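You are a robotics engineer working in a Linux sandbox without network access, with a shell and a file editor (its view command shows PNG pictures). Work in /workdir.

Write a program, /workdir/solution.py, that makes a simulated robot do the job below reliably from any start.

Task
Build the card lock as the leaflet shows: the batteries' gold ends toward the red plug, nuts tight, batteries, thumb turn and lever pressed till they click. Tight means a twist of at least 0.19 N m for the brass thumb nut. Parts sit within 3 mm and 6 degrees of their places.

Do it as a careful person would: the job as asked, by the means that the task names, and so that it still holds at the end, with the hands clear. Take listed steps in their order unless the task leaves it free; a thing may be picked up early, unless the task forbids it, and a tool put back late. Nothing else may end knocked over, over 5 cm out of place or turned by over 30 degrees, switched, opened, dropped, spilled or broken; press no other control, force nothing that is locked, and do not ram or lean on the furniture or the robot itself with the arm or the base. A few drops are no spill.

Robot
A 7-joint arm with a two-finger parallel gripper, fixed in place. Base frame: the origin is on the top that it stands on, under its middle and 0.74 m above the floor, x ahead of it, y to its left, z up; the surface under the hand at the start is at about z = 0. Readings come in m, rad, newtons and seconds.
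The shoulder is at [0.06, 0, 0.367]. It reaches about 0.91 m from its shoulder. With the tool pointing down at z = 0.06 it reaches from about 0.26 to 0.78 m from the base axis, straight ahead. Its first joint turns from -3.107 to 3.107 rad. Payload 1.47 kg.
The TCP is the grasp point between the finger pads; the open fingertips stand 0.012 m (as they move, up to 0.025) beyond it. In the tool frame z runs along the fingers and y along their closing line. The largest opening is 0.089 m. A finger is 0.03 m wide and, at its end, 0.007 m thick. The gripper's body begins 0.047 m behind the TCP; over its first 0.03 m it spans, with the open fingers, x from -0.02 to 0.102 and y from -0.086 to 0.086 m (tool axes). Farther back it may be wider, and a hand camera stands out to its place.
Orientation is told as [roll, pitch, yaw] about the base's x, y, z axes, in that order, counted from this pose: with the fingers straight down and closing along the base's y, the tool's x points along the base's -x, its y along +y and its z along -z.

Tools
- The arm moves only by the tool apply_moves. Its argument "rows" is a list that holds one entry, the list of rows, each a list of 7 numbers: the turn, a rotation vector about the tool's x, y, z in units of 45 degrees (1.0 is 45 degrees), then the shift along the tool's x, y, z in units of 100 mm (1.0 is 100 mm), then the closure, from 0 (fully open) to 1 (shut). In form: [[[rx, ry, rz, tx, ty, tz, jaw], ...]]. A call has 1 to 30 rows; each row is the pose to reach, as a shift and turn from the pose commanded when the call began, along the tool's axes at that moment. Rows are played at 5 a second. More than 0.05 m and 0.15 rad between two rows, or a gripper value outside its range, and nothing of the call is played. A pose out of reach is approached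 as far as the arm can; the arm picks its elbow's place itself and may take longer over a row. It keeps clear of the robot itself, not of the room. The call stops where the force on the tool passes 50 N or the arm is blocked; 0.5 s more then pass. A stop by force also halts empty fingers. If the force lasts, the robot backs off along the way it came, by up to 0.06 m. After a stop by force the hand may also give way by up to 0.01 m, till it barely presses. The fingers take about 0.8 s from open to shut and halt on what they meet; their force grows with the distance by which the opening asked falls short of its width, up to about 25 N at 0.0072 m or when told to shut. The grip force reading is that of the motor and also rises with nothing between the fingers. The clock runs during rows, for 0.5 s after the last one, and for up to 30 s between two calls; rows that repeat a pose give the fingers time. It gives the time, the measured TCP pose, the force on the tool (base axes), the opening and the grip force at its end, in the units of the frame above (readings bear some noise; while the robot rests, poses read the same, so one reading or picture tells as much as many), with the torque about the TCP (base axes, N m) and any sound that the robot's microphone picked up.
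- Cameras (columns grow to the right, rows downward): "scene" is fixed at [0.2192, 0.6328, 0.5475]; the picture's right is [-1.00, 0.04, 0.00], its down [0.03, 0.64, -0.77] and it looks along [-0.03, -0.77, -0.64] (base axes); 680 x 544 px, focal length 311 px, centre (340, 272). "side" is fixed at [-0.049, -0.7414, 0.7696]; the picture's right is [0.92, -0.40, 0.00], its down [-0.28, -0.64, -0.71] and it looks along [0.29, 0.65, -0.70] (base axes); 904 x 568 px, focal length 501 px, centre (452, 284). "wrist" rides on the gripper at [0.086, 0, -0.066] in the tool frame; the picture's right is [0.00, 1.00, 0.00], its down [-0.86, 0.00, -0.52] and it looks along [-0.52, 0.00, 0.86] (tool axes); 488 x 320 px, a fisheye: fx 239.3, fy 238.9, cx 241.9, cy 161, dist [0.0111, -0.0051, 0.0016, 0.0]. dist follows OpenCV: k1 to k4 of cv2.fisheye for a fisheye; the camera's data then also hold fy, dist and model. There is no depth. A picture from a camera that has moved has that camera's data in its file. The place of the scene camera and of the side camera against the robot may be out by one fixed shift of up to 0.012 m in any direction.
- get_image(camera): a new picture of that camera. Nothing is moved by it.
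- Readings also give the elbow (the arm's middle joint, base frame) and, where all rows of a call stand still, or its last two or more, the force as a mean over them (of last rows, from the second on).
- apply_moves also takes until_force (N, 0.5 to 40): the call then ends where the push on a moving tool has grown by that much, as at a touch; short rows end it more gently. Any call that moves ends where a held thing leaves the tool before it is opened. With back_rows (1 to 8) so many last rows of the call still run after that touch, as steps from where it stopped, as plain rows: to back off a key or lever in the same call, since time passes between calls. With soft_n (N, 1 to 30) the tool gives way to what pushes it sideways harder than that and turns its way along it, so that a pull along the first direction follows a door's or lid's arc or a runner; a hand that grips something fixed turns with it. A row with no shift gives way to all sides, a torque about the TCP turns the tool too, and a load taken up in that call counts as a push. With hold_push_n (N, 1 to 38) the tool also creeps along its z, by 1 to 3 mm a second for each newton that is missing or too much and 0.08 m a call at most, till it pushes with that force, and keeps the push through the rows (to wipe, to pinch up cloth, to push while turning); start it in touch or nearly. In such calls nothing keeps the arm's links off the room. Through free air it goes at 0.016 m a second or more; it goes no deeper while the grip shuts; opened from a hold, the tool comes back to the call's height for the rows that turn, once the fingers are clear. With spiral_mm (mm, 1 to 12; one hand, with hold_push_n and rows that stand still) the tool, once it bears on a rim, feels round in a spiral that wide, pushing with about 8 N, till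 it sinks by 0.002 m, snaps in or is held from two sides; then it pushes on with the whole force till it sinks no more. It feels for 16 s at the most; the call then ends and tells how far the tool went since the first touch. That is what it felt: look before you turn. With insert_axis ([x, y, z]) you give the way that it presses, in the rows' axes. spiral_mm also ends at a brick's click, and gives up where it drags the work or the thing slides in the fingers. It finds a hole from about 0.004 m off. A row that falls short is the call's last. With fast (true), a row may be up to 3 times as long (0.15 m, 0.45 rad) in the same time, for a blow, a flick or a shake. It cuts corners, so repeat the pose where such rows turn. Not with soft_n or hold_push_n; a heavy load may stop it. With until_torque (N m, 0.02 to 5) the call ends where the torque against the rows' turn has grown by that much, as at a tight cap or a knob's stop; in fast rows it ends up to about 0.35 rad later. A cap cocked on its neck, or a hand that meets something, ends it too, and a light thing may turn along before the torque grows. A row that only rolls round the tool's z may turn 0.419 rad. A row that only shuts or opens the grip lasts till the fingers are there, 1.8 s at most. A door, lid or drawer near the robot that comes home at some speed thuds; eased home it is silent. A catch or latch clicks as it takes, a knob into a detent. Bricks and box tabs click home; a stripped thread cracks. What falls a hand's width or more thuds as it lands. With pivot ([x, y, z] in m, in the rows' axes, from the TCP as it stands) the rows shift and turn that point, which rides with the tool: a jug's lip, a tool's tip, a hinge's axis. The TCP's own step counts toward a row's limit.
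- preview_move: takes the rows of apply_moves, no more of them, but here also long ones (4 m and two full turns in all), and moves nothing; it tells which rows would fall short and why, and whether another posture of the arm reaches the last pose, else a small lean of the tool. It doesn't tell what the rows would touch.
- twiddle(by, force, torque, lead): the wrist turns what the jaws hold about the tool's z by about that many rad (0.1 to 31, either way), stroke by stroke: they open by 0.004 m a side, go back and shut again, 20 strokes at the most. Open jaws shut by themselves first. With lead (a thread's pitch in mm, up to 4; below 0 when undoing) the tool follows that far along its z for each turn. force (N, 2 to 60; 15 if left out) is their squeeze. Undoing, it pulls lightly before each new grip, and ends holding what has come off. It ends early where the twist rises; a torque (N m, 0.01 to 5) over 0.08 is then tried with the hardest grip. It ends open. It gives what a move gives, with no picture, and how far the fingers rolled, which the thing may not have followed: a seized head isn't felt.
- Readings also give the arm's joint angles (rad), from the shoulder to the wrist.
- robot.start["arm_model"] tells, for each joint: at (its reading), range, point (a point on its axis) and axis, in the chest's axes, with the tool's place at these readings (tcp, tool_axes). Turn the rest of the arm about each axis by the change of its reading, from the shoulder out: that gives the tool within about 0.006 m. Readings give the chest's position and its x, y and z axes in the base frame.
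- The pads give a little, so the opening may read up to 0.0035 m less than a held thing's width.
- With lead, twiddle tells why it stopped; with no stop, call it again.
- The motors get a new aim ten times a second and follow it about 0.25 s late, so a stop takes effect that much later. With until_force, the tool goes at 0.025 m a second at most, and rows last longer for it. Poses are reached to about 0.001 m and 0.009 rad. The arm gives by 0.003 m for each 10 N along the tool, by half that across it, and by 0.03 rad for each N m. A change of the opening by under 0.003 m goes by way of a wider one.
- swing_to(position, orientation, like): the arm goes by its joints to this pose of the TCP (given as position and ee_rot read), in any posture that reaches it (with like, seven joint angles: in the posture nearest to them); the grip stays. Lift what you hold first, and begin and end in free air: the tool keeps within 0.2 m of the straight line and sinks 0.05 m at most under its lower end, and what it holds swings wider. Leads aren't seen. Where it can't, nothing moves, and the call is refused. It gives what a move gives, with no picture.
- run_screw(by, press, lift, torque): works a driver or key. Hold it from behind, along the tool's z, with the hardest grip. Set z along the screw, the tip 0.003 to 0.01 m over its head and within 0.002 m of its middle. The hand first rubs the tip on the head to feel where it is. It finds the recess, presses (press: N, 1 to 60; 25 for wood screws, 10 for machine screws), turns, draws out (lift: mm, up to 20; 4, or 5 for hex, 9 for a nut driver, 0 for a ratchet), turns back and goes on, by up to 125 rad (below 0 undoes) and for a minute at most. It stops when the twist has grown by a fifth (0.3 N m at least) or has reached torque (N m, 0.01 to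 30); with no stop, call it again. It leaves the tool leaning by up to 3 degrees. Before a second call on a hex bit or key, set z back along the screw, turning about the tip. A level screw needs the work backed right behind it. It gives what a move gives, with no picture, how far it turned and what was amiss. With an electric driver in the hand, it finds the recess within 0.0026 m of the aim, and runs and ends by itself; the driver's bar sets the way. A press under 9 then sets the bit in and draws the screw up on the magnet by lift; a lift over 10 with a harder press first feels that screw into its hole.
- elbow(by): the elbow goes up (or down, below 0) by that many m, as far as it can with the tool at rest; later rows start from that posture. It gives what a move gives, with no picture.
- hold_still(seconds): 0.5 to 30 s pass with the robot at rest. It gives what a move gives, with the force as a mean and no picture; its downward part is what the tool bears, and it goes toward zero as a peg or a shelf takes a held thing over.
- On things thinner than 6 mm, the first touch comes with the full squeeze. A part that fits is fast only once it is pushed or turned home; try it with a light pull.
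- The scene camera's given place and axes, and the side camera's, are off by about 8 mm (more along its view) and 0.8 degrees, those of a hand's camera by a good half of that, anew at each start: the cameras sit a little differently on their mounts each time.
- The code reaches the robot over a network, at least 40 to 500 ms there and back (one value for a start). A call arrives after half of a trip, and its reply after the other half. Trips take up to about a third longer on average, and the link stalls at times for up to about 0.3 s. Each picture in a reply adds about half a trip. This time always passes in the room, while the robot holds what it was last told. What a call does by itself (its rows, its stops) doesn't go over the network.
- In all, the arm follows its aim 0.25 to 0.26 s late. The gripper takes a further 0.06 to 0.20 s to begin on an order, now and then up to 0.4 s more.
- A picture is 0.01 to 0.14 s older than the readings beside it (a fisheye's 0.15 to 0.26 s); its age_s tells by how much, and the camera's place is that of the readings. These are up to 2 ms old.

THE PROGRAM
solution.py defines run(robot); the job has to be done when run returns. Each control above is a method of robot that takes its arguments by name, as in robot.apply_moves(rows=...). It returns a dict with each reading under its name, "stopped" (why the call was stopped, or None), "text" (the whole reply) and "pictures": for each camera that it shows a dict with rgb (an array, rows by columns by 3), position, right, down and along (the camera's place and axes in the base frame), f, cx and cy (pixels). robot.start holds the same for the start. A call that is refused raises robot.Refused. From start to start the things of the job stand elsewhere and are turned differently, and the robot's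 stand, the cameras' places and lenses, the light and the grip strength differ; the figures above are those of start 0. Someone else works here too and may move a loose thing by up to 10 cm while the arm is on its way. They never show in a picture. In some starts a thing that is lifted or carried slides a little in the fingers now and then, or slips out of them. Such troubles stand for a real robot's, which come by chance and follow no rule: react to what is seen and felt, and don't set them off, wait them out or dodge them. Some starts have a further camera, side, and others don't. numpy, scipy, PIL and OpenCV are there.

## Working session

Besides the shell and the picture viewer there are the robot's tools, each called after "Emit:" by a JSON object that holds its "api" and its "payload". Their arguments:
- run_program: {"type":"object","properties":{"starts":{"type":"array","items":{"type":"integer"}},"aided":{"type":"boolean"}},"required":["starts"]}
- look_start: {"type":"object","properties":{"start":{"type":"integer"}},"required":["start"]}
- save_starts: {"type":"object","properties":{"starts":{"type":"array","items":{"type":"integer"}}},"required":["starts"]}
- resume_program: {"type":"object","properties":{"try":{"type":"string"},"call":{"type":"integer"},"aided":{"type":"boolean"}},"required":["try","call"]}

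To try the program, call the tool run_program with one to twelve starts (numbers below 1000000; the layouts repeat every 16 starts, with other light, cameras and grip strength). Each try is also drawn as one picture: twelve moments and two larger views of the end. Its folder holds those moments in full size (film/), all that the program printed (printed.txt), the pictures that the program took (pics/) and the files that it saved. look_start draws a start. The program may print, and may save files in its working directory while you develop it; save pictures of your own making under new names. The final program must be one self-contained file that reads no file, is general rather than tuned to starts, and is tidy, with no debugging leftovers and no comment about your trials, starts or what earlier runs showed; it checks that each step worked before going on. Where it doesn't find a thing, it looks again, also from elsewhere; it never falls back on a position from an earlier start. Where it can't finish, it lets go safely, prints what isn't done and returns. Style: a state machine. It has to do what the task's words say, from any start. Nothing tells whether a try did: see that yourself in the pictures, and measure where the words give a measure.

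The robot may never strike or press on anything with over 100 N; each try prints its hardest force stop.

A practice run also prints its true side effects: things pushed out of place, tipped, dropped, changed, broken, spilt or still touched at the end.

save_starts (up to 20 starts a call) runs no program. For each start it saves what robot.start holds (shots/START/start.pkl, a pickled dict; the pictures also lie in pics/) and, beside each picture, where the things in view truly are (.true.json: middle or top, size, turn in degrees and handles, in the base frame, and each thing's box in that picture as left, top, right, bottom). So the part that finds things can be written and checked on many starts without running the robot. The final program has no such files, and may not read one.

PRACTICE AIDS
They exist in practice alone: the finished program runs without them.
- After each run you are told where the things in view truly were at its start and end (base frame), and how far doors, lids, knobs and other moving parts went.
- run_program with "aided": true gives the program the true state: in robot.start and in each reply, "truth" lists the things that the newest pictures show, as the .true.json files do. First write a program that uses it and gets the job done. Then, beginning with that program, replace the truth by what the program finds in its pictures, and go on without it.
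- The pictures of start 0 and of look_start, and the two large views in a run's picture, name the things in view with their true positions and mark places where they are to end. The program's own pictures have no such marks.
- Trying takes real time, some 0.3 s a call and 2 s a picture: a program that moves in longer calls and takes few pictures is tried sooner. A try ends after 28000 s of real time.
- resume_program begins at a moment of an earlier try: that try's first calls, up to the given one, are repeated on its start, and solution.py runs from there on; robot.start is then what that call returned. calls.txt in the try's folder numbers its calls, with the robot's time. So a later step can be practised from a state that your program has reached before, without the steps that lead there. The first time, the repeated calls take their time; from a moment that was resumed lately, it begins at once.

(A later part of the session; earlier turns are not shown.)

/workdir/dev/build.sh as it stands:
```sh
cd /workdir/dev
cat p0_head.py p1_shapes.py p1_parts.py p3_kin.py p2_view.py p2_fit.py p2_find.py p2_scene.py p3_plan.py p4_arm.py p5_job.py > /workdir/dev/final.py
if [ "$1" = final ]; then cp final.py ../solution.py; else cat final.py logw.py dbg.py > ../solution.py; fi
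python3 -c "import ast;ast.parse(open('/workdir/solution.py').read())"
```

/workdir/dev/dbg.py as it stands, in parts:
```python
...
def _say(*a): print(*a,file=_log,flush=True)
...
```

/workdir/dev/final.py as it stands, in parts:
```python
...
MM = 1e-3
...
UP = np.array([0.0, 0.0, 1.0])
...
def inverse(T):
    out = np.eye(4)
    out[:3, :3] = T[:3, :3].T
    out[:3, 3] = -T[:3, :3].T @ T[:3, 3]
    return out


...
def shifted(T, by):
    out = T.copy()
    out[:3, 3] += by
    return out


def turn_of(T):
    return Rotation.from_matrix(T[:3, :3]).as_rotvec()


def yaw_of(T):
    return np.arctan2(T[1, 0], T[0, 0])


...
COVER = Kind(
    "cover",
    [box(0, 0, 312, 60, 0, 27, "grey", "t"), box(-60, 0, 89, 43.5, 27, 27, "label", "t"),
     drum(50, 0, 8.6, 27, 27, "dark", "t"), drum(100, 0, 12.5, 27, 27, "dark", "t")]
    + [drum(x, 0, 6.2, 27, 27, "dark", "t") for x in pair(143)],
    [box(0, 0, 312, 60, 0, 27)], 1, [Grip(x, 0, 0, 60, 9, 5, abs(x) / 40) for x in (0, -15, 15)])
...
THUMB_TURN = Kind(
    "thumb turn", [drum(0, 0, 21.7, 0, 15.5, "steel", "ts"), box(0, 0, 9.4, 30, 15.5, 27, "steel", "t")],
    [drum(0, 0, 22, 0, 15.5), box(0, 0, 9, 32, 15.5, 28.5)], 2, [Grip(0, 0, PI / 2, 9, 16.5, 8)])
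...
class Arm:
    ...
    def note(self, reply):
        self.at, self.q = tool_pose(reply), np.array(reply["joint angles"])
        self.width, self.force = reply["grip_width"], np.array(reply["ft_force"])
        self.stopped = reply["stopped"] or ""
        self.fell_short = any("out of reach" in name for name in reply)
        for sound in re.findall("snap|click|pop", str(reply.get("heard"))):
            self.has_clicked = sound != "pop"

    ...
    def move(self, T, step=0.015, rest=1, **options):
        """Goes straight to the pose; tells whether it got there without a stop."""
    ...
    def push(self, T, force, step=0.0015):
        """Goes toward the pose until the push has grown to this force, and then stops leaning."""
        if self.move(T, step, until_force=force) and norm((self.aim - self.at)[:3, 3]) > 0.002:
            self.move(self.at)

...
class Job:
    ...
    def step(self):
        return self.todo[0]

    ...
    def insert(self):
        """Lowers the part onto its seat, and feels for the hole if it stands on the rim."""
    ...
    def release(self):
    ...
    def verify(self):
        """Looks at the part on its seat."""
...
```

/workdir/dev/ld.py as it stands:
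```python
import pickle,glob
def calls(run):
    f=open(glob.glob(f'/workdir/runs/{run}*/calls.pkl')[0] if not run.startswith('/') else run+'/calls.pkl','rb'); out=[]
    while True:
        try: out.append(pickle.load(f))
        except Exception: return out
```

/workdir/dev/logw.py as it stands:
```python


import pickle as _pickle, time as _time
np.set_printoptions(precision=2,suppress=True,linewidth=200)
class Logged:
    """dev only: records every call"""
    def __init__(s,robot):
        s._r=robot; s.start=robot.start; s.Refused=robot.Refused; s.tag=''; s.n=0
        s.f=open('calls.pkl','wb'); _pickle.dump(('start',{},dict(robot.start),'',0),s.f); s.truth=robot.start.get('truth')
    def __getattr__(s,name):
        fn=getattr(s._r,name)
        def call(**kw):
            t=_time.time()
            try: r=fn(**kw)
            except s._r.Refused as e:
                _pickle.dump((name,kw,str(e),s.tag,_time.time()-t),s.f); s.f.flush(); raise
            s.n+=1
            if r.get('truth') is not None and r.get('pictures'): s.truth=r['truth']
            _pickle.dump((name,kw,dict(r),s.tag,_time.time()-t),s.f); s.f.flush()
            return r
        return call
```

```bash
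cd /workdir && cat runs/020_start50/log.txt | cut -c1-330 | head -120
```

```text
#0 find_lock motor unit t0 r0
#7 calibrate motor unit t9 r10
#26 survey motor unit t44 r52
#29 survey motor unit t62 r62
#32 survey motor unit t66 r67
#35 survey motor unit t70 r71
#38 survey motor unit t76 r77
#41 survey motor unit t81 r82
#45 survey motor unit t87 r87
#45 survey motor unit t87 r87
#49 survey motor unit t92 r92
#52 survey motor unit t96 r97
#52 survey motor unit t96 r97
#52 survey motor unit t96 r97
#56 survey motor unit t103 r103
#61 survey motor unit t113 r110
#65 survey motor unit t120 r117
#68 survey motor unit t125 r121
#71 survey motor unit t129 r126
#74 survey motor unit t134 r130
#77 survey motor unit t138 r134
#77 survey motor unit t138 r134
#77 survey motor unit t138 r135
#81 survey motor unit t145 r141
#85 survey motor unit t152 r146
#89 survey motor unit t158 r152
#89 choose motor unit t158 r152
#91 approach motor unit t165 r156
#99 take motor unit t176 r165
  SETBACK the fingers closed to 46 mm on the motor unit
#100 recover motor unit t178 r166
#102 survey motor unit t181 r168
#106 survey motor unit t185 r173
#106 choose motor unit t185 r173
#108 approach motor unit t190 r175
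#116 take motor unit t200 r184
#119 bring motor unit t205 r189
#121 align motor unit t208 r192
    inhand [-0.3 -0.2 -0.4] tilt 0
#123 insert motor unit t210 r194
    #124 t211 z121.5 F[-0.  0. -2.] w42.0 d[ 0.5 -0.3 45.8] r[-2. -2.  2.]  
    #125 t212 z116.2 F[-1.  0. -0.] w42.0 d[ 0.7 -0.3 40.5] r[-2. -2.  2.]  
    #126 t219 z75.7 F[ 0.  0. -1.] w42.0 d[ 0.3  0.8 -0. ] r[ 0. -2.  2.] TOUCH 
#126 release motor unit t219 r202
    #127 t221 z75.4 F[ 0. -0. -0.] w49.3 d[-0.6  0.4 -0.3] r[ 0. -2.  2.]  
    #128 t222 z85.5 F[-0.  0.  0.] w49.3  
    #129 t224 z126.3 F[ 1.  1. -0.] w49.3  
#129 verify motor unit t224 r205
#131 survey spindle t225 r207
#131 choose spindle t225 r207
#134 approach spindle t231 r209
#142 take spindle t240 r216
#145 bring spindle t244 r220
#147 align spindle t247 r224
    inhand [-0.3  0.1  1. ] tilt 1
#149 insert spindle t248 r226
    #150 t250 z112.0 F[-0.  0.  0.] w7.9 d[ 0.  -0.4 16.8] r[ 2. -2. -0.]  
    #151 t251 z108.7 F[-0. -0. -0.] w7.9 d[-0.5  0.1 13.5] r[-1.  5.  1.]  
    #152 t254 z96.4 F[0. 0. 0.] w7.9 d[-0.2  0.2  1.2] r[-1.  5.  1.] TOUCH 
#152 release spindle t254 r230
    #153 t255 z96.4 F[ 0.  0. -1.] w15.9 d[0.1 0.4 1.2] r[ 3. -1.  1.]  
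    #154 t256 z106.1 F[ 0.  0. -0.] w15.9  
    #155 t257 z146.1 F[-0. -1.  0.] w15.9  
#155 verify spindle t257 r232
#157 survey cam t259 r233
#157 choose cam t259 r233
#159 approach cam t263 r236
#166 survey cam t271 r242
#170 survey cam t276 r247
#170 choose cam t276 r247
#172 approach cam t282 r250
#179 survey cam t290 r257
#179 choose cam t290 r257
#180 approach cam t292 r259
#188 take cam t301 r265
#191 bring cam t305 r268
#192 align cam t308 r270
    inhand [0.1 0.5 0.1] tilt 0
#194 insert cam t309 r272
    #195 t310 z125.5 F[-1.  0. -1.] w31.4 d[-0.2 -0.1 40.6] r[-2.  5.  6.]  
    #196 t312 z122.7 F[-0. -0. -1.] w31.4 d[ 0.2 -0.1 37.8] r[-1.  4. -3.]  
    #197 t318 z85.2 F[ 0.  1. -0.] w31.4 d[-0.2  0.2  0.3] r[ 4. -3. -3.] TOUCH 
#197 release cam t318 r279
    #198 t319 z85.2 F[0. 0. 0.] w39.6 d[-0.2  0.2  0.3] r[ 4. -3. -3.]  
    #199 t320 z94.6 F[ 0. -1. -1.] w39.6  
    #200 t322 z134.6 F[ 0. -0. -0.] w39.6  
#200 verify cam t322 r281
#202 survey reader board t323 r283
#202 choose reader board t323 r283
#207 approach reader board t334 r290
#215 take reader board t344 r298
#218 set_down reader board t348 r300
    #222 t355 z38.6 F[ 1. -1. -0.] w16.1 d[575.8 140.3 -57.9] r[  2.  -1. 902.] TOUCH 
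#224 survey reader board t358 r306
#228 survey reader board t363 r309
#228 choose reader board t363 r309
#230 approach reader board t367 r311
#238 take reader board t378 r319
#241 bring reader board t382 r322
    DROP [{'name': 'reader board', 'centre': [0.232, -0.199, 0.062], 'size': [0.034, 0.046, 0.014], 'yaw': -84.0, 'tilt': 23, 'foot_top_z': [0.047, 0.078]}] [ 0.23 -0.21  0.11]
    #244 t388 z107.1 F[ 0. -0.  0.] w0.1 d[-0.6  0.7 22. ] r[-0.  0.  0.] the held thing left the tool; the commanded pose is now the measured one 
  SETBACK the part slipped out of the fingers
#244 recover reader board t388 r326
#246 survey reader board t392 r327
#250 survey reader board t397 r332
#254 survey reader board t404 r336
#260 survey reader board t414 r343
#264 survey reader board t420 r348
#267 survey reader board t424 r351
#267 survey reader board t424 r352
#270 survey reader board t429 r356
#270 survey reader board t429 r356
#273 survey reader board t433 r360
#277 survey reader board t441 r366
#280 survey reader board t444 r370
#280 survey reader board t444 r370
#284 survey reader board t452 r376
#287 survey reader board t455 r379
#291 survey reader board t461 r384
#291 survey reader board t461 r384
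```

```bash
cd /workdir && python3 - <<'E'
import sys,glob; sys.path.insert(0,'dev')
from ld import *
import numpy as np
for run in ('016','017','018','019'):
    C=[c for c in calls(run) if c[0]!='state']
    print('==',glob.glob(f'runs/{run}*'),len(C))
    for i,c in enumerate(C):
        r=c[2]
        if isinstance(r,str) or 'position' not in r: continue
        t=[t for t in r.get('truth') or [] if t['name'] in('thumb turn',)]
        if not t or t[0]['centre'][2]<0.08 or t[0]['centre'][2]>0.1 or r['position'][2]>0.135: continue
        t=t[0]
        print(i,c[0][:5],{k[:7]:v for k,v in c[1].items() if k not in('rows','insert_axis')},(np.array(r['position'])*1e3).round(1),r['ee_rot'],r.get('mean force',r['ft_force']),round(r['grip_width']*1e3,1),r.get('heard') or '',t['centre'],t['yaw'],t['tilt'],t['foot_top_z'])
E
```

```text
== ['runs/016_start55'] 63
21 apply {'hold_pu': 15.0, 'spiral_': 3.0} [ 277.2 -249.4  114.4] [0.002, -0.003, -0.012] [-1.07, 1.56, 7.15] 10.9 snap [0.275, -0.249, 0.088] 89.0 0 [0.074, 0.102]
23 apply {} [ 277.2 -249.4  114.3] [0.002, -0.003, -0.012] [0.09, 0.0, 0.06] 17.0 pop [0.276, -0.25, 0.088] 90.0 0 [0.074, 0.102]
28 apply {'until_f': 3.0} [ 275.2 -248.9  126.5] [0.004, -0.002, -0.012] [-0.8, 0.2, 1.5] 0.0 snap [0.275, -0.249, 0.088] 90.0 0 [0.074, 0.102]
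29 apply {'until_f': 30.0} [ 275.4 -249.3  126.4] [0.0, 0.0, -0.005] [-0.4, 0.8, 3.1] 0.0 pop [0.275, -0.249, 0.088] 90.0 0 [0.074, 0.102]
33 swing {'positio': [0.11356268827671896, -0.27887852259168316, 0.10599263591646485], 'orienta': [-1.5325629654228123e-11, 1.6341039632550292e-10, 1.5178944619411414], 'like': [-1.529021474989536, -0.03997718959811064, 0.15426245047293596, 2.907689136328824, 0.02273954053452731, 0.27347370953541744, 0.22692307692307656]} [ 114.  -278.6  106.2] [-0.003, -0.002, 1.515] [-0.8, 0.1, -0.5] 59.9  [0.275, -0.249, 0.088] 90.0 0 [0.074, 0.102]
34 apply {} [ 113.8 -278.6  106.1] [-0.003, -0.002, 1.515] [0.02, -0.28, -0.02] 32.0  [0.275, -0.249, 0.088] 90.0 0 [0.074, 0.102]
36 apply {} [ 114.4 -279.9   91. ] [-0.004, -0.002, 1.524] [-0.4, 0.0, -0.5] 32.0  [0.275, -0.249, 0.088] 90.0 0 [0.074, 0.102]
37 apply {'until_f': 6.0} [ 114.3 -279.1   71.1] [-0.004, -0.002, 1.524] [0.1, -0.3, -0.2] 32.0  [0.275, -0.249, 0.088] 90.0 0 [0.074, 0.102]
39 apply {'until_f': 6.0} [ 114.7 -280.2   49.9] [0.002, 0.004, 1.524] [0.0, 0.5, 0.5] 32.0  [0.275, -0.249, 0.088] 90.0 0 [0.074, 0.102]
40 apply {'until_f': 4.0} [ 114.5 -280.    46.2] [0.002, 0.004, 1.524] [0.1, -0.4, 0.1] 32.0  [0.275, -0.249, 0.088] 90.0 0 [0.074, 0.102]
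41 apply {} [ 114.1 -280.3   46.1] [0.0, -0.001, 1.518] [0.16, -0.02, 0.47] 16.1  [0.275, -0.249, 0.088] 90.0 0 [0.074, 0.102]
42 apply {} [ 114.4 -280.6   65.8] [0.0, -0.003, 1.518] [-0.6, 0.5, -1.3] 16.1  [0.275, -0.249, 0.088] 90.0 0 [0.074, 0.102]
43 apply {} [ 113.8 -280.9  106.2] [0.0, -0.003, 1.517] [0.4, 0.7, -1.7] 16.1  [0.275, -0.249, 0.088] 90.0 0 [0.074, 0.102]
51 apply {'hold_pu': 15.0, 'spiral_': 3.0} [ 314.8 -299.4  119.4] [0.002, 0.004, 3.138] [-0.96, 0.64, 2.6] 15.6 snap [0.275, -0.249, 0.088] 90.0 0 [0.074, 0.102]
53 apply {} [ 315.1 -299.5  119.4] [-0.002, 0.0, 3.138] [-0.38, 0.36, 0.18] 24.1  [0.275, -0.249, 0.088] 90.0 0 [0.074, 0.102]
== ['runs/017_start55'] 33
5 apply {'until_f': 4.0} [ 277.2 -249.4  115.9] [-0.002, -0.002, -0.012] [1.5, -1.3, -1.4] 10.5 snap [0.275, -0.249, 0.089] 89.0 0 [0.075, 0.103]
6 hold_ {'seconds': 0.6} [ 277.2 -249.5  115.9] [-0.002, -0.002, -0.012] [0.78, -0.57, -0.71] 10.5  [0.275, -0.249, 0.089] 89.0 0 [0.075, 0.103]
7 apply {} [ 277.2 -249.4  115.8] [-0.002, 0.0, -0.012] [-0.73, 0.81, 3.01] 10.5  [0.275, -0.249, 0.089] 89.0 0 [0.075, 0.103]
8 apply {} [ 277.2 -249.4  115.8] [-0.002, -0.002, -0.012] [0.46, 0.44, 4.7] 10.5  [0.275, -0.249, 0.088] 89.0 0 [0.074, 0.103]
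9 apply {} [ 277.2 -249.4  115.7] [-0.002, 0.0, -0.012] [-1.83, 2.66, 8.82] 10.5  [0.275, -0.249, 0.088] 89.0 0 [0.074, 0.102]
10 apply {} [ 277.2 -249.4  115.7] [-0.002, -0.002, -0.012] [-1.43, 2.52, 10.28] 10.5  [0.275, -0.249, 0.088] 89.0 0 [0.074, 0.102]
11 apply {} [ 277.2 -249.4  115.6] [-0.002, 0.0, -0.012] [-3.76, 4.42, 14.42] 10.5  [0.275, -0.249, 0.088] 89.0 0 [0.074, 0.102]
12 apply {} [ 277.2 -249.4  115.6] [-0.002, 0.0, -0.012] [-4.62, 5.19, 17.2] 10.5  [0.275, -0.249, 0.088] 89.0 0 [0.074, 0.102]
13 apply {} [ 277.2 -249.4  115.5] [-0.002, 0.0, -0.012] [-5.21, 5.78, 20.24] 10.5  [0.275, -0.249, 0.088] 89.0 0 [0.074, 0.102]
14 hold_ {'seconds': 0.6} [ 277.2 -249.4  115.5] [-0.002, 0.0, -0.012] [-4.93, 5.94, 19.71] 10.5  [0.275, -0.249, 0.088] 89.0 0 [0.074, 0.102]
15 apply {} [ 277.2 -249.4  115.5] [-0.002, 0.0, -0.012] [-4.47, 5.22, 17.28] 10.5  [0.275, -0.249, 0.088] 89.0 0 [0.074, 0.102]
16 apply {} [ 277.2 -249.3  115.5] [-0.002, 0.0, -0.012] [-3.92, 4.66, 14.23] 10.5  [0.275, -0.249, 0.088] 89.0 0 [0.074, 0.102]
17 apply {} [ 277.2 -249.3  115.5] [-0.002, 0.0, -0.012] [-1.31, 2.66, 10.53] 10.5  [0.275, -0.249, 0.088] 89.0 0 [0.074, 0.102]
18 apply {} [ 277.2 -249.3  115.5] [-0.002, 0.0, -0.012] [-0.48, 1.94, 7.54] 10.5  [0.275, -0.249, 0.088] 89.0 0 [0.074, 0.102]
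19 apply {} [ 277.2 -249.3  115.5] [-0.004, -0.002, -0.012] [0.72, 0.38, 4.38] 10.5  [0.275, -0.249, 0.088] 89.0 0 [0.074, 0.102]
20 apply {} [ 277.1 -249.3  115.5] [-0.004, -0.002, -0.012] [1.83, -0.49, 2.26] 10.5  [0.275, -0.249, 0.088] 89.0 0 [0.074, 0.102]
21 apply {} [ 277.2 -249.3  115.5] [-0.002, 0.0, -0.012] [0.92, -0.44, 0.53] 10.5  [0.275, -0.249, 0.088] 89.0 0 [0.074, 0.102]
22 apply {} [ 277.2 -249.3  115.5] [-0.002, 0.0, -0.012] [0.93, -0.82, -2.81] 10.5  [0.275, -0.249, 0.088] 89.0 0 [0.074, 0.102]
23 apply {} [ 276.8 -249.6  117.9] [-0.005, -0.003, -0.012] [1.83, -1.54, 0.06] 10.5 pop [0.275, -0.249, 0.091] 89.0 0 [0.077, 0.105]
24 apply {} [ 276.9 -249.3  118.2] [-0.005, -0.003, -0.012] [2.8, -1.82, -1.77] 10.5  [0.275, -0.249, 0.091] 89.0 0 [0.077, 0.105]
25 hold_ {'seconds': 0.6} [ 276.9 -249.3  118.4] [-0.005, -0.003, -0.012] [2.58, -1.93, -1.47] 10.5  [0.275, -0.249, 0.091] 89.0 0 [0.077, 0.106]
26 apply {'until_f': 20.0} [ 277.  -249.6  115.2] [-0.004, -0.001, -0.012] [0.9, -1.9, -1.0] 10.5  [0.275, -0.249, 0.088] 89.0 0 [0.074, 0.102]
27 hold_ {'seconds': 0.6} [ 277.  -249.6  115.2] [-0.004, -0.001, -0.012] [0.51, -1.26, -0.43] 10.5  [0.275, -0.249, 0.088] 89.0 0 [0.074, 0.102]
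28 apply {} [ 276.1 -248.9  115. ] [0.003, -0.005, -0.012] [0.29, -0.3, -0.34] 20.2  [0.275, -0.249, 0.088] 89.0 0 [0.074, 0.102]
29 hold_ {'seconds': 0.6} [ 276.  -248.8  115. ] [0.003, -0.005, -0.012] [-0.29, 0.15, -0.16] 20.2  [0.275, -0.249, 0.088] 89.0 0 [0.074, 0.102]
== ['runs/018_start55'] 53
4 apply {} [ 277.7 -249.9  123.4] [-0.002, 0.0, -0.012] [0.0, -0.4, 0.1] 10.6  [0.276, -0.25, 0.096] 89.0 0 [0.082, 0.11]
5 apply {'until_f': 3.0} [ 277.3 -249.3  116.5] [-0.002, 0.0, -0.012] [-0.7, -0.5, 1.7] 10.6  [0.276, -0.249, 0.089] 89.0 0 [0.075, 0.103]
6 hold_ {'seconds': 1.0} [ 277.2 -249.3  116.5] [-0.002, 0.0, -0.012] [-0.2, 0.21, 0.91] 10.6  [0.276, -0.249, 0.089] 89.0 0 [0.075, 0.103]
7 apply {} [ 277.5 -249.5  116.3] [-0.002, 0.0, -0.007] [-0.41, -0.14, -0.01] 20.1  [0.276, -0.249, 0.089] 90.0 0 [0.075, 0.103]
8 hold_ {'seconds': 1.0} [ 277.6 -249.5  116.3] [-0.002, 0.0, -0.007] [0.07, 0.13, 0.23] 20.1  [0.276, -0.249, 0.089] 90.0 0 [0.075, 0.103]
9 apply {} [ 277.6 -249.6  116.3] [-0.002, 0.0, -0.007] [-0.11, -0.25, 0.02] 11.1  [0.275, -0.25, 0.089] 89.0 1 [0.075, 0.103]
10 hold_ {'seconds': 1.0} [ 277.5 -249.6  116.3] [-0.002, 0.0, -0.007] [-0.11, -0.51, -0.08] 11.1  [0.275, -0.25, 0.089] 90.0 1 [0.075, 0.103]
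11 apply {} [ 277.5 -249.6  116.3] [-0.002, 0.0, -0.007] [0.1, -0.49, 0.1] 11.1  [0.275, -0.25, 0.089] 90.0 1 [0.075, 0.103]
12 apply {} [ 277.7 -249.7  117.2] [-0.002, 0.0, -0.007] [-0.37, -0.33, -0.2] 11.1  [0.275, -0.25, 0.09] 90.0 1 [0.076, 0.104]
13 apply {} [ 277.7 -249.7  117.2] [-0.002, 0.0, -0.007] [-0.11, -0.18, -0.12] 11.1  [0.275, -0.25, 0.09] 90.0 1 [0.076, 0.104]
14 apply {} [ 277.6 -249.7  118. ] [-0.002, 0.0, -0.007] [-0.19, -0.02, -0.12] 11.1  [0.275, -0.25, 0.091] 90.0 1 [0.077, 0.105]
15 apply {} [ 277.7 -249.8  118.9] [-0.002, 0.0, -0.007] [0.03, -0.06, -0.3] 11.1  [0.275, -0.25, 0.092] 90.0 1 [0.078, 0.106]
16 apply {} [ 278.1 -250.2  122.5] [-0.002, 0.0, -0.007] [0.2, 0.7, -0.6] 11.1  [0.276, -0.25, 0.095] 90.0 1 [0.081, 0.11]
17 apply {'until_f': 10.0} [ 277.7 -249.4  115.4] [-0.002, 0.001, -0.007] [0.1, -0.1, -0.3] 11.1 snap [0.276, -0.249, 0.088] 90.0 0 [0.074, 0.102]
18 hold_ {'seconds': 1.0} [ 277.8 -249.4  115.4] [-0.002, 0.001, -0.007] [-1.64, 1.08, 0.91] 11.1  [0.276, -0.249, 0.088] 90.0 0 [0.074, 0.103]
19 apply {} [ 278.  -250.6  115.4] [0.0, 0.001, -0.007] [-0.65, 0.16, 0.39] 20.1 pop [0.276, -0.25, 0.088] 90.0 0 [0.074, 0.102]
20 hold_ {'seconds': 1.0} [ 278.1 -250.6  115.4] [-0.002, 0.001, -0.007] [-0.03, -0.03, -0.03] 20.1  [0.276, -0.25, 0.088] 90.0 0 [0.074, 0.102]
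21 apply {} [ 278.4 -249.4  115.4] [0.0, 0.002, -0.005] [0.65, 1.43, 0.01] 11.1 snap [0.275, -0.249, 0.088] 90.0 0 [0.074, 0.102]
22 hold_ {'seconds': 1.0} [ 278.4 -249.4  115.4] [0.0, 0.002, -0.005] [1.6, 2.38, 0.32] 11.1  [0.275, -0.249, 0.088] 90.0 0 [0.074, 0.102]
23 apply {} [ 278.4 -249.3  115.4] [0.0, 0.002, -0.005] [2.57, 1.4, 0.06] 11.1  [0.275, -0.249, 0.088] 90.0 0 [0.074, 0.102]
24 apply {} [ 278.6 -250.   117.1] [0.0, 0.0, -0.007] [1.8, 1.08, -0.08] 11.1 pop [0.275, -0.25, 0.09] 90.0 0 [0.076, 0.104]
25 apply {} [ 278.6 -250.   117.1] [0.0, 0.0, -0.007] [1.98, 1.47, 0.18] 10.8  [0.275, -0.25, 0.09] 90.0 0 [0.076, 0.104]
26 apply {} [ 278.6 -250.1  117.1] [0.0, 0.0, -0.007] [2.18, 1.3, 0.21] 10.8  [0.275, -0.25, 0.09] 90.0 0 [0.076, 0.104]
27 apply {} [ 278.5 -249.7  118.1] [-0.002, -0.002, -0.007] [3.09, 0.33, -0.94] 10.8  [0.275, -0.25, 0.091] 90.0 0 [0.077, 0.105]
28 apply {} [ 278.5 -250.7  123.3] [0.0, 0.002, -0.007] [0.7, 0.2, -1.0] 10.8  [0.275, -0.251, 0.096] 90.0 0 [0.082, 0.11]
29 apply {'until_f': 25.0} [ 278.5 -249.3  114.4] [0.005, -0.002, -0.007] [1.3, 0.3, 0.8] 10.8 snap [0.275, -0.249, 0.088] 90.0 0 [0.074, 0.102]
30 hold_ {'seconds': 1.0} [ 278.5 -249.3  114.4] [0.005, -0.002, -0.005] [2.01, 1.49, 0.9] 10.8  [0.275, -0.249, 0.088] 90.0 0 [0.074, 0.102]
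31 apply {} [ 278.2 -250.2  114.4] [0.005, -0.002, -0.005] [0.54, 0.47, 0.3] 20.1 pop [0.276, -0.25, 0.088] 90.0 0 [0.074, 0.102]
32 hold_ {'seconds': 1.0} [ 278.2 -250.2  114.4] [0.005, -0.002, -0.005] [0.08, 0.01, -0.11] 20.1  [0.276, -0.25, 0.088] 90.0 0 [0.074, 0.102]
33 apply {} [ 278.2 -250.2  114.3] [0.005, -0.002, -0.005] [-0.28, -0.2, 0.06] 11.1  [0.275, -0.25, 0.088] 90.0 0 [0.074, 0.102]
34 hold_ {'seconds': 1.0} [ 278.2 -250.2  114.3] [0.005, -0.002, -0.005] [-0.13, -0.06, -0.23] 11.1  [0.275, -0.25, 0.088] 90.0 0 [0.074, 0.102]
35 apply {} [ 277.9 -249.6  114.6] [0.005, -0.002, -0.005] [0.16, 0.24, -0.11] 10.8 snap [0.275, -0.249, 0.088] 90.0 0 [0.074, 0.102]
36 apply {} [ 277.8 -249.5  114.6] [0.005, -0.002, -0.005] [0.45, -0.41, -3.07] 10.8  [0.275, -0.249, 0.088] 90.0 0 [0.074, 0.102]
37 apply {} [ 277.8 -249.5  114.6] [0.005, -0.002, -0.005] [0.64, -0.89, -5.59] 10.8  [0.275, -0.249, 0.088] 90.0 0 [0.074, 0.102]
38 apply {} [ 277.8 -249.5  114.6] [0.005, -0.002, -0.005] [0.64, -0.73, -6.33] 10.8  [0.275, -0.249, 0.088] 90.0 0 [0.074, 0.102]
39 apply {} [ 278.2 -249.6  117.4] [0.007, -0.002, -0.005] [-0.02, 0.03, -0.28] 10.8 pop [0.275, -0.25, 0.091] 90.0 0 [0.077, 0.105]
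40 apply {'until_f': 10.0} [ 278.  -249.4  114.7] [0.007, -0.002, -0.005] [0.7, -0.3, 1.0] 10.8 snap [0.275, -0.249, 0.088] 90.0 0 [0.074, 0.102]
41 hold_ {'seconds': 1.0} [ 278.  -249.3  114.7] [0.007, -0.002, -0.005] [-0.04, 0.55, 0.24] 10.8  [0.275, -0.249, 0.088] 90.0 0 [0.074, 0.102]
42 apply {} [ 278.  -249.4  114.7] [0.007, -0.002, -0.005] [0.12, 2.61, -1.52] 10.8  [0.275, -0.249, 0.088] 90.0 0 [0.074, 0.102]
43 apply {} [ 278.  -249.4  114.7] [0.007, -0.002, -0.005] [0.32, 2.81, -1.2] 10.8  [0.275, -0.249, 0.088] 90.0 0 [0.074, 0.102]
44 apply {} [ 277.8 -250.   116.3] [0.007, -0.002, -0.005] [0.27, 0.56, -0.18] 10.8 pop [0.275, -0.25, 0.09] 90.0 0 [0.076, 0.104]
45 apply {} [ 278.  -249.8  117. ] [0.007, -0.002, -0.005] [-0.11, 0.36, -0.21] 10.8  [0.275, -0.25, 0.091] 90.0 0 [0.077, 0.105]
46 apply {} [ 278.1 -250.5  123.5] [0.0, 0.002, -0.007] [2.2, 0.6, -0.5] 10.8  [0.275, -0.251, 0.097] 90.0 0 [0.083, 0.111]
47 apply {'until_f': 1.5} [ 278.  -250.2  117.1] [0.002, 0.002, -0.005] [1.6, 2.7, -0.9] 10.8  [0.275, -0.25, 0.091] 90.0 0 [0.077, 0.105]
48 hold_ {'seconds': 1.0} [ 278.  -250.2  117.2] [0.002, 0.0, -0.005] [1.59, 2.05, -0.7] 10.8  [0.275, -0.25, 0.091] 90.0 0 [0.077, 0.105]
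49 apply {} [ 278.1 -250.   118.1] [-0.002, 0.002, -0.005] [0.52, 0.01, -0.18] 10.8  [0.275, -0.25, 0.092] 90.0 0 [0.078, 0.106]
50 apply {} [ 278.1 -250.6  118.8] [0.002, 0.0, -0.005] [1.96, 1.38, -0.86] 10.8  [0.275, -0.251, 0.092] 90.0 0 [0.078, 0.107]
51 apply {} [ 278.1 -250.7  118.9] [0.002, 0.0, -0.005] [1.67, 1.63, -0.99] 10.8  [0.275, -0.251, 0.093] 90.0 0 [0.078, 0.107]
52 apply {} [ 278.1 -250.7  119.5] [0.0, 0.002, -0.005] [0.56, 0.31, -0.91] 10.8  [0.275, -0.251, 0.093] 90.0 0 [0.079, 0.107]
== ['runs/019_start55'] 52
3 apply {'until_f': 25.0} [ 277.5 -249.4  114.2] [0.0, 0.0, -0.012] [-5.31, 6.23, 20.57] 10.6 snap [0.275, -0.249, 0.088] 89.0 0 [0.074, 0.102]
4 hold_ {'seconds': 0.6} [ 277.5 -249.4  114.2] [0.0, 0.0, -0.012] [-5.38, 6.31, 20.35] 10.6  [0.275, -0.249, 0.088] 89.0 0 [0.074, 0.102]
5 apply {} [ 277.4 -249.2  114.2] [0.0, 0.0, -0.012] [0.08, 0.09, 0.01] 19.9 pop [0.275, -0.25, 0.088] 89.0 0 [0.074, 0.102]
6 apply {} [ 277.4 -249.5  114.2] [0.0, 0.0, -0.014] [-0.22, -0.77, 0.0] 10.8 snap [0.275, -0.249, 0.088] 89.0 0 [0.074, 0.102]
7 apply {} [ 277.4 -249.5  114.2] [0.0, 0.0, -0.014] [-0.26, -0.96, -0.13] 10.8  [0.275, -0.249, 0.088] 89.0 0 [0.074, 0.102]
8 hold_ {'seconds': 0.6} [ 277.4 -249.5  114.2] [-0.002, 0.0, -0.014] [-0.07, -0.9, 0.2] 10.8  [0.275, -0.249, 0.088] 89.0 0 [0.074, 0.102]
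9 apply {} [ 277.6 -249.5  113.9] [0.0, 0.003, -0.016] [-8.0, 3.78, 19.96] 10.9  [0.275, -0.249, 0.088] 89.0 0 [0.074, 0.102]
10 hold_ {'seconds': 0.6} [ 277.6 -249.5  113.9] [0.0, 0.003, -0.016] [-7.99, 3.95, 20.08] 10.9  [0.275, -0.249, 0.088] 89.0 0 [0.074, 0.102]
11 apply {} [ 277.6 -249.6  113.9] [0.0, 0.005, -0.016] [-13.57, 4.09, 22.96] 10.9  [0.275, -0.249, 0.088] 89.0 0 [0.074, 0.102]
12 hold_ {'seconds': 0.6} [ 277.7 -249.6  113.9] [0.002, 0.005, -0.016] [-13.61, 4.15, 23.07] 10.9  [0.275, -0.249, 0.088] 89.0 0 [0.074, 0.102]
13 apply {} [ 277.7 -249.6  113.9] [0.002, 0.005, -0.016] [-10.3, 4.99, 21.94] 10.9  [0.275, -0.249, 0.088] 89.0 0 [0.074, 0.102]
14 hold_ {'seconds': 0.6} [ 277.7 -249.6  113.9] [0.002, 0.005, -0.016] [-10.43, 4.89, 21.9] 10.9  [0.275, -0.249, 0.088] 89.0 0 [0.074, 0.102]
15 apply {} [ 277.6 -249.6  113.9] [0.0, 0.003, -0.014] [-5.4, 4.96, 20.28] 10.9  [0.275, -0.249, 0.088] 89.0 0 [0.074, 0.102]
16 hold_ {'seconds': 0.6} [ 277.6 -249.6  113.9] [0.0, 0.003, -0.014] [-5.19, 5.11, 20.23] 10.9  [0.275, -0.249, 0.088] 89.0 0 [0.074, 0.102]
17 apply {} [ 277.6 -249.6  113.9] [0.0, 0.002, -0.014] [-2.2, 6.52, 19.57] 11.0  [0.275, -0.249, 0.088] 89.0 0 [0.074, 0.102]
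18 hold_ {'seconds': 0.6} [ 277.6 -249.6  113.9] [0.0, 0.002, -0.014] [-2.02, 6.29, 19.39] 11.0  [0.275, -0.249, 0.088] 89.0 0 [0.074, 0.102]
19 apply {} [ 277.6 -249.6  113.9] [0.0, 0.002, -0.014] [-0.24, 5.37, 18.44] 11.0  [0.275, -0.249, 0.088] 89.0 0 [0.074, 0.102]
20 hold_ {'seconds': 0.6} [ 277.6 -249.6  113.9] [0.0, 0.002, -0.012] [-0.29, 5.48, 18.5] 11.0  [0.275, -0.249, 0.088] 89.0 0 [0.074, 0.102]
21 apply {} [ 277.6 -249.6  113.9] [0.0, 0.003, -0.014] [-5.31, 5.47, 20.25] 11.0  [0.275, -0.249, 0.088] 89.0 0 [0.074, 0.102]
22 hold_ {'seconds': 0.6} [ 277.6 -249.6  113.9] [0.0, 0.003, -0.014] [-5.15, 5.18, 20.17] 11.0  [0.275, -0.249, 0.088] 89.0 0 [0.074, 0.102]
23 apply {} [ 277.7 -249.5  113.9] [0.0, 0.003, -0.014] [-6.67, 3.28, 19.86] 11.0  [0.275, -0.249, 0.088] 89.0 0 [0.074, 0.102]
24 hold_ {'seconds': 0.6} [ 277.7 -249.5  113.9] [0.0, 0.003, -0.014] [-6.61, 3.35, 19.75] 11.0  [0.275, -0.249, 0.088] 89.0 0 [0.074, 0.102]
25 apply {} [ 277.7 -249.4  113.9] [-0.003, 0.004, -0.016] [-8.24, -1.48, 17.92] 11.0  [0.275, -0.249, 0.088] 89.0 0 [0.074, 0.102]
26 hold_ {'seconds': 0.6} [ 277.7 -249.4  113.9] [-0.003, 0.004, -0.016] [-8.01, -1.6, 18.0] 11.0  [0.275, -0.249, 0.088] 89.0 0 [0.074, 0.102]
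27 apply {} [ 277.7 -249.4  113.9] [-0.003, 0.004, -0.016] [-6.47, 0.15, 18.04] 11.0  [0.275, -0.249, 0.088] 89.0 0 [0.074, 0.102]
28 hold_ {'seconds': 0.6} [ 277.7 -249.4  113.9] [-0.003, 0.004, -0.016] [-6.86, 0.47, 18.13] 11.0  [0.275, -0.249, 0.088] 89.0 0 [0.074, 0.102]
29 apply {} [ 277.6 -249.5  113.9] [0.0, 0.002, -0.014] [-4.51, 4.14, 17.47] 11.0  [0.275, -0.249, 0.088] 89.0 0 [0.074, 0.102]
30 hold_ {'seconds': 0.6} [ 277.6 -249.6  113.9] [0.0, 0.002, -0.014] [-4.7, 4.4, 17.32] 11.0  [0.275, -0.249, 0.088] 89.0 0 [0.074, 0.102]
31 apply {} [ 277.7 -249.6  113.9] [0.002, 0.004, -0.014] [-6.08, 7.84, 21.89] 11.0  [0.275, -0.249, 0.088] 89.0 0 [0.074, 0.102]
32 hold_ {'seconds': 0.6} [ 277.7 -249.6  113.9] [0.002, 0.004, -0.014] [-5.92, 8.03, 21.8] 11.0  [0.275, -0.249, 0.088] 89.0 0 [0.074, 0.102]
33 apply {} [ 277.7 -249.7  113.9] [0.004, 0.003, -0.014] [-6.26, 11.03, 23.23] 11.0  [0.275, -0.249, 0.088] 89.0 0 [0.074, 0.102]
34 hold_ {'seconds': 0.6} [ 277.7 -249.7  113.9] [0.004, 0.003, -0.014] [-6.1, 11.08, 23.19] 11.0  [0.275, -0.249, 0.088] 89.0 0 [0.074, 0.102]
35 apply {} [ 277.7 -249.6  113.9] [0.002, 0.003, -0.014] [-5.28, 4.95, 20.11] 11.0  [0.275, -0.249, 0.088] 89.0 0 [0.074, 0.102]
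36 hold_ {'seconds': 0.6} [ 277.7 -249.6  113.9] [0.0, 0.004, -0.014] [-5.39, 5.24, 20.17] 11.0  [0.275, -0.249, 0.088] 89.0 0 [0.074, 0.102]
37 apply {} [ 277.7 -249.6  113.9] [0.0, 0.004, -0.014] [-6.36, 5.93, 23.02] 11.0  [0.275, -0.249, 0.088] 89.0 0 [0.074, 0.102]
38 hold_ {'seconds': 0.6} [ 277.7 -249.6  113.9] [0.0, 0.004, -0.014] [-6.19, 5.82, 23.27] 11.0  [0.275, -0.249, 0.088] 89.0 0 [0.074, 0.102]
39 apply {} [ 277.7 -249.6  113.9] [0.0, 0.004, -0.014] [-7.87, 7.37, 28.85] 11.0  [0.275, -0.249, 0.088] 89.0 0 [0.074, 0.102]
40 hold_ {'seconds': 0.6} [ 277.7 -249.6  113.9] [0.0, 0.004, -0.014] [-7.74, 7.69, 28.86] 11.0  [0.275, -0.249, 0.088] 89.0 0 [0.074, 0.102]
41 apply {} [ 277.7 -249.6  113.9] [0.0, 0.004, -0.014] [-8.79, 8.61, 31.51] 11.0  [0.275, -0.249, 0.088] 89.0 0 [0.074, 0.102]
42 hold_ {'seconds': 0.6} [ 277.7 -249.6  113.9] [0.0, 0.004, -0.014] [-8.43, 8.39, 31.35] 11.0  [0.275, -0.249, 0.088] 89.0 0 [0.074, 0.102]
43 apply {} [ 277.7 -249.6  113.9] [0.0, 0.004, -0.014] [-8.01, 6.67, 24.11] 11.0  [0.275, -0.249, 0.088] 89.0 0 [0.074, 0.102]
44 hold_ {'seconds': 0.6} [ 277.7 -249.6  113.9] [0.0, 0.004, -0.014] [-8.01, 6.82, 24.24] 11.0  [0.275, -0.249, 0.088] 89.0 0 [0.074, 0.102]
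45 apply {} [ 277.7 -249.6  113.9] [0.0, 0.004, -0.014] [-5.63, 4.99, 20.31] 11.0  [0.275, -0.249, 0.088] 89.0 0 [0.074, 0.102]
46 hold_ {'seconds': 0.6} [ 277.7 -249.6  113.9] [0.0, 0.004, -0.014] [-5.48, 5.03, 20.28] 11.0  [0.275, -0.249, 0.088] 89.0 0 [0.074, 0.102]
47 apply {} [ 277.7 -249.6  113.9] [0.0, 0.004, -0.014] [-4.7, 4.52, 17.27] 11.0  [0.275, -0.249, 0.088] 89.0 0 [0.074, 0.102]
48 hold_ {'seconds': 0.6} [ 277.7 -249.6  113.9] [0.0, 0.004, -0.014] [-4.55, 4.21, 17.51] 11.0  [0.275, -0.249, 0.088] 89.0 0 [0.074, 0.102]
49 apply {} [ 277.7 -249.6  113.9] [0.0, 0.004, -0.014] [-5.66, 5.28, 20.14] 11.0  [0.275, -0.249, 0.088] 89.0 0 [0.074, 0.102]
50 hold_ {'seconds': 0.6} [ 277.7 -249.6  113.9] [0.0, 0.004, -0.014] [-5.56, 5.19, 20.34] 11.0  [0.275, -0.249, 0.088] 89.0 0 [0.074, 0.102]
51 apply {} [ 277.6 -249.3  113.9] [0.0, 0.002, -0.014] [0.06, -0.25, 0.35] 20.0 pop [0.275, -0.249, 0.088] 89.0 0 [0.074, 0.102]
```

```bash
cd /workdir
cat runs/020_start55/log.txt | cut -c1-250 | awk '/survey cover/{f=1} /survey thumb/{f=0} f' | head -120; grep -n "^#" runs/020_start55/log.txt | awk '{print $2}' | sort | uniq -c | head -30; sed -n 425,440p runs/020_start55/calls.txt | cut -c1-150
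```

```text
#409 survey cover t607 r528
#409 choose cover t607 r528
#411 approach cover t614 r531
#419 take cover t622 r538
#422 bring cover t627 r542
#424 align cover t632 r546
    inhand [ 0.4  0.2 -0.1] tilt 0
#426 insert cover t634 r548
    #427 t635 z128.8 F[-1. -0. -3.] w60.2 d[ 0.2 -0.5 51.6] r[ 2. -5. -3.]  
    #428 t636 z125.6 F[-0. -0. -3.] w60.2 d[-0.4  1.1 48.4] r[ 7.  3. -4.]  
    #429 t643 z83.1 F[-0. -1. -3.] w60.2 d[-0.4 -0.6  5.9] r[-6.  0. -4.]  
    #430 t645 z77.2 F[ 0. -1. -2.] w60.2 d[-0.3 -0.9  0. ] r[-6.  0. -4.] TOUCH 
#430 release cover t645 r555
    #431 t646 z77.2 F[ 0. -0. -0.] w68.8 d[ 0.  -0.4 -0. ] r[-5. -0.  3.]  
    #432 t647 z87.0 F[0. 0. 0.] w68.8  
    #433 t648 z126.9 F[-0. -0. -0.] w68.8  
#433 verify cover t648 r556
#435 survey nut t650 r558
#435 choose nut t650 r558
#437 approach nut t662 r570
#445 take nut t672 r577
#448 bring nut t676 r579
#449 align nut t679 r582
    inhand [-1.1  0.2 -0.1] tilt 0
#451 insert nut t680 r583
    #452 t682 z124.1 F[-0. -0. -0.] w23.7 d[ 0.3 -0.5 22. ] r[ 1. -2.  2.]  
    #453 t683 z119.1 F[ 1.  0. -0.] w23.7 d[ 0.2 -0.4 17. ] r[-0. -0. -7.]  
    #454 t685 z107.9 F[-2.  1.  4.] w22.9 d[-0.1  0.1  5.8] r[2. 1. 2.] TOUCH 
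#454 tighten nut t685 r586
    #455 t747 z103.7 F[-0. -1.  0.] w35.6 d[-0.3  0.1  1.6] r[  13.   -7. 1030.]  {'fingers rolled': 20.944, 'strokes': 7}
    #456 t824 z99.6 F[ 0. -0.  1.] w35.3 d[ 0.5 -0.6 -2.5] r[   -2.    19. -2840.] the twist at the wrist rose to the torque asked for {'fingers rolled': 17.017, 'strokes': 8}
#456 release nut t824 r666
    #457 t825 z109.2 F[0. 0. 0.] w35.3  
    #458 t826 z149.9 F[-1. -0. -1.] w35.3  
#458 verify nut t826 r668
#460 survey nut t828 r670
#460 choose nut t828 r670
#463 approach nut t835 r673
#471 take nut t845 r679
#474 set_down nut t849 r682
    #477 t855 z28.5 F[-1.  0.  0.] w23.1 d[   9.1 -493.2  -73.9] r[-1. -2.  1.] TOUCH 
#479 survey nut t858 r689
#483 survey nut t862 r692
#483 choose nut t862 r692
#485 approach nut t873 r700
#493 take nut t882 r706
#496 bring nut t886 r709
#498 align nut t889 r712
    inhand [-0.2 -0.  -0.3] tilt 1
#500 insert nut t890 r713
    #501 t891 z124.3 F[-1. -0. -1.] w24.8 d[ 0.2  0.1 21.6] r[-1. -3. -0.]  
    #502 t893 z120.2 F[-0. -0. -1.] w24.8 d[ 0.2  0.2 17.5] r[-1. -3. -0.]  
    #503 t895 z108.9 F[-0. -0. -1.] w24.8 d[ 0.  -0.1  6.2] r[-1. -3. -0.] TOUCH 
#503 tighten nut t895 r717
    #504 t956 z105.8 F[-0. -1.  0.] w37.9 d[-0.4  1.3  3.1] r[   -1.    -1. -1051.]  {'fingers rolled': 16.755, 'strokes': 6}
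    #505 t1015 z103.2 F[-2. -0. -0.] w37.9 d[-0.1  0.8  0.5] r[    5.   -13. -1061.]  {'fingers rolled': 15.708, 'strokes': 6}
    #506 t1050 z103.3 F[ 0. -1. -1.] w36.4 d[-0.8 -0.4  0.6] r[ -6. -11. 543.] the twist at the wrist rose to the torque asked for {'fingers rolled': 5.672, 'strokes': 4}
#506 release nut t1050 r806
    #507 t1051 z113.2 F[ 0.  1. -0.] w36.4  
    #508 t1052 z152.9 F[ 0.  0. -0.] w36.4  
#508 verify nut t1052 r807
     14 align
     25 approach
     14 bring
      1 calibrate
     25 choose
      1 find_lock
      1 finish
     14 insert
      5 press
     14 release
      2 set_down
     38 survey
     16 take
      2 tighten
     14 verify
425 633.5 s hold_still
426 633.6 s get_image
427 635.0 s apply_moves
428 636.2 s apply_moves
429 642.8 s apply_moves
430 644.6 s apply_moves
431 646.0 s apply_moves
432 647.0 s apply_moves
433 648.4 s apply_moves
434 649.5 s hold_still
435 649.5 s get_image
436 658.5 s apply_moves
437 662.4 s swing_to
438 663.4 s hold_still
439 663.5 s get_image
440 665.2 s apply_moves
```

```bash
cd /workdir && echo "020_start55 430 release" > dev/resume.txt && cat > dev/exp.py <<'E'
globals().update(locals())
arm=job.arm; lock=job.scene.base.T
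def tr(name):
    r=robot.hold_still(seconds=0.5); 
    return [(t['centre'],t['yaw'],t['tilt']) for t in r['truth'] if t['name']==name]
def rep(tag):
    r=robot.hold_still(seconds=0.6); arm.note(r)
    D=inverse(job.target)@arm.at@job.held; A=inverse(job.target)@arm.aim@job.held
    _say(tag,'aim',(A[:3,3]*1e3).round(1),'at',(D[:3,3]*1e3).round(2),(turn_of(D)*1e3).round(),'F',(lock[:3,:3].T@np.array(r.get('mean force',r['ft_force']))).round(1),r['wrist_torque'],[(t['centre'],t['yaw']) for t in r['truth'] if t['name']=='lock cover'])
_say('base',lock[:3,3]*1e3,yaw_of(lock))
T0=job.target@inverse(job.held)
arm.move(shifted(T0,UP*0.002)); rep('up')
for ax in (1,0):
    for s in (0.5,1,1.5,2,2.5,3,1.5,0,-0.5,-1,-1.5,-2,-2.5,-3,-1.5,0):
        arm.move(shifted(T0,UP*0.002+lock[:3,ax]*s*MM)); rep(f'ax{ax} {s}')
arm.move(shifted(T0,UP*0.002-lock[:3,1]*1.2*MM)); rep('off')
arm.push(shifted(arm.aim,-UP*0.005),5.0); rep('down')
job.release(); job.verify()
job.todo=job.todo[2:]
job.align=lambda: job.insert
state=job.survey
while job.step.kind is THUMB_TURN:
    state=state()
    if state.__name__ in('release','press','verify'): _say(tr('lock cover'),tr('thumb turn'))
E
bash dev/build.sh
```

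```text
(no output)
```

Emit:
{"api": "resume_program", "payload": {"try": "020_start55", "call": 430, "aided": true}}

```text
start 55: the program crashed; ended at 648 s after 3 calls; force stops 0; side effects: kl cover is still touched; picture: runs/021_start55/film.png
truly, at the start (base frame, m): square spindle middle [0.236, -0.46, 0.027], turned -90.0 degrees; brass cam middle [0.294, -0.563, 0.006], turned 25.0 degrees; motor unit middle [0.162, -0.543, 0.009], turned -13.0 degrees; reader board middle [0.471, 0.183, 0.007], turned -163.0 degrees; battery holder middle [0.221, 0.315, 0.009], turned 97.0 degrees; lock cover middle [0.397, -0.238, 0.014], turned 95.0 degrees; blue battery middle [0.44, 0.112, 0.007], turned 158.0 degrees; blue battery middle [0.407, -0.036, 0.007], turned 130.0 degrees; blue battery middle [0.172, -0.006, 0.007], turned 58.0 degrees; blue battery middle [0.399, -0.006, 0.007], turned 1.0 degrees; brass thumb nut middle [0.533, 0.077, 0.007], turned 61.0 degrees; brass thumb nut middle [0.329, -0.665, 0.007], turned 18.0 degrees; thumb turn middle [0.127, -0.615, 0.014], turned 137.0 degrees; lever handle middle [0.115, -0.292, 0.02], turned 178.0 degrees; leaflet middle [0.572, -0.278, 0.133], turned -94.0 degrees
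truly, at the end (base frame, m): square spindle middle [0.276, -0.3, 0.07], turned -88.0 degrees; brass cam middle [0.277, -0.3, 0.064], turned 2.0 degrees; motor unit middle [0.276, -0.25, 0.056], turned 90.0 degrees; reader board middle [0.276, -0.208, 0.059], turned -90.0 degrees; battery holder middle [0.276, -0.127, 0.056], turned -90.0 degrees; lock cover middle [0.276, -0.2, 0.062], turned -90.0 degrees; blue battery middle [0.261, -0.099, 0.058], turned -90.0 degrees; blue battery middle [0.291, -0.099, 0.058], turned -90.0 degrees; blue battery middle [0.291, -0.154, 0.058], turned -90.0 degrees; blue battery middle [0.261, -0.154, 0.058], turned -90.0 degrees; brass thumb nut middle [0.533, 0.077, 0.007], turned 61.0 degrees; brass thumb nut middle [0.329, -0.665, 0.007], turned 18.0 degrees; thumb turn middle [0.127, -0.615, 0.014], turned 137.0 degrees; lever handle middle [0.115, -0.292, 0.02], turned 178.0 degrees; leaflet middle [0.572, -0.278, 0.133], turned -94.0 degrees
Traceback (most recent call last):
  File "solution.py", line 1671, in run
    if _os.path.exists('/workdir/dev/exp.py') and first: exec(open('/workdir/dev/exp.py').read(),globals(),locals()); return
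                                                         ~~~~^^^^^^^^^^^^^^^^^^^^^^^^^^^^^^^^^^^^^^^^^^^^^^^^^^^^^^^
  File "<string>", line 12, in <module>
  File "<string>", line 7, in rep
NameError: name 'arm' is not defined. Did you mean: 'Arm'?
```

```bash
cd /workdir && sed -i "s/exec(open('\/workdir\/dev\/exp.py').read(),globals(),locals())/exec(open('\/workdir\/dev\/exp.py').read(),{**globals(),**locals()})/" dev/dbg.py && sed -i 1d dev/exp.py && bash dev/build.sh
```

```text
(no output)
```

Emit:
{"api": "resume_program", "payload": {"try": "020_start55", "call": 430, "aided": true}}

```text
start 55: the program ran to its end; ended at 770 s after 105 calls; force stops 0; side effects: none; picture: runs/022_start55/film.png
truly, at the start (base frame, m): square spindle middle [0.236, -0.46, 0.027], turned -90.0 degrees; brass cam middle [0.294, -0.563, 0.006], turned 25.0 degrees; motor unit middle [0.162, -0.543, 0.009], turned -13.0 degrees; reader board middle [0.471, 0.183, 0.007], turned -163.0 degrees; battery holder middle [0.221, 0.315, 0.009], turned 97.0 degrees; lock cover middle [0.397, -0.238, 0.014], turned 95.0 degrees; blue battery middle [0.44, 0.112, 0.007], turned 158.0 degrees; blue battery middle [0.407, -0.036, 0.007], turned 130.0 degrees; blue battery middle [0.172, -0.006, 0.007], turned 58.0 degrees; blue battery middle [0.399, -0.006, 0.007], turned 1.0 degrees; brass thumb nut middle [0.533, 0.077, 0.007], turned 61.0 degrees; brass thumb nut middle [0.329, -0.665, 0.007], turned 18.0 degrees; thumb turn middle [0.127, -0.615, 0.014], turned 137.0 degrees; lever handle middle [0.115, -0.292, 0.02], turned 178.0 degrees; leaflet middle [0.572, -0.278, 0.133], turned -94.0 degrees
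truly, at the end (base frame, m): square spindle middle [0.276, -0.3, 0.07], turned -88.0 degrees; lock cover middle [0.276, -0.2, 0.061], turned -90.0 degrees; brass thumb nut middle [0.533, 0.077, 0.007], turned 61.0 degrees; brass thumb nut middle [0.329, -0.665, 0.007], turned 18.0 degrees; thumb turn middle [0.276, -0.25, 0.088], turned 90.0 degrees; lever handle middle [0.115, -0.292, 0.02], turned 178.0 degrees; leaflet middle [0.572, -0.278, 0.133], turned -94.0 degrees
cover 1.09 0.91 0.5 False
thumb turn 0.84 0.60 1.5 True
```

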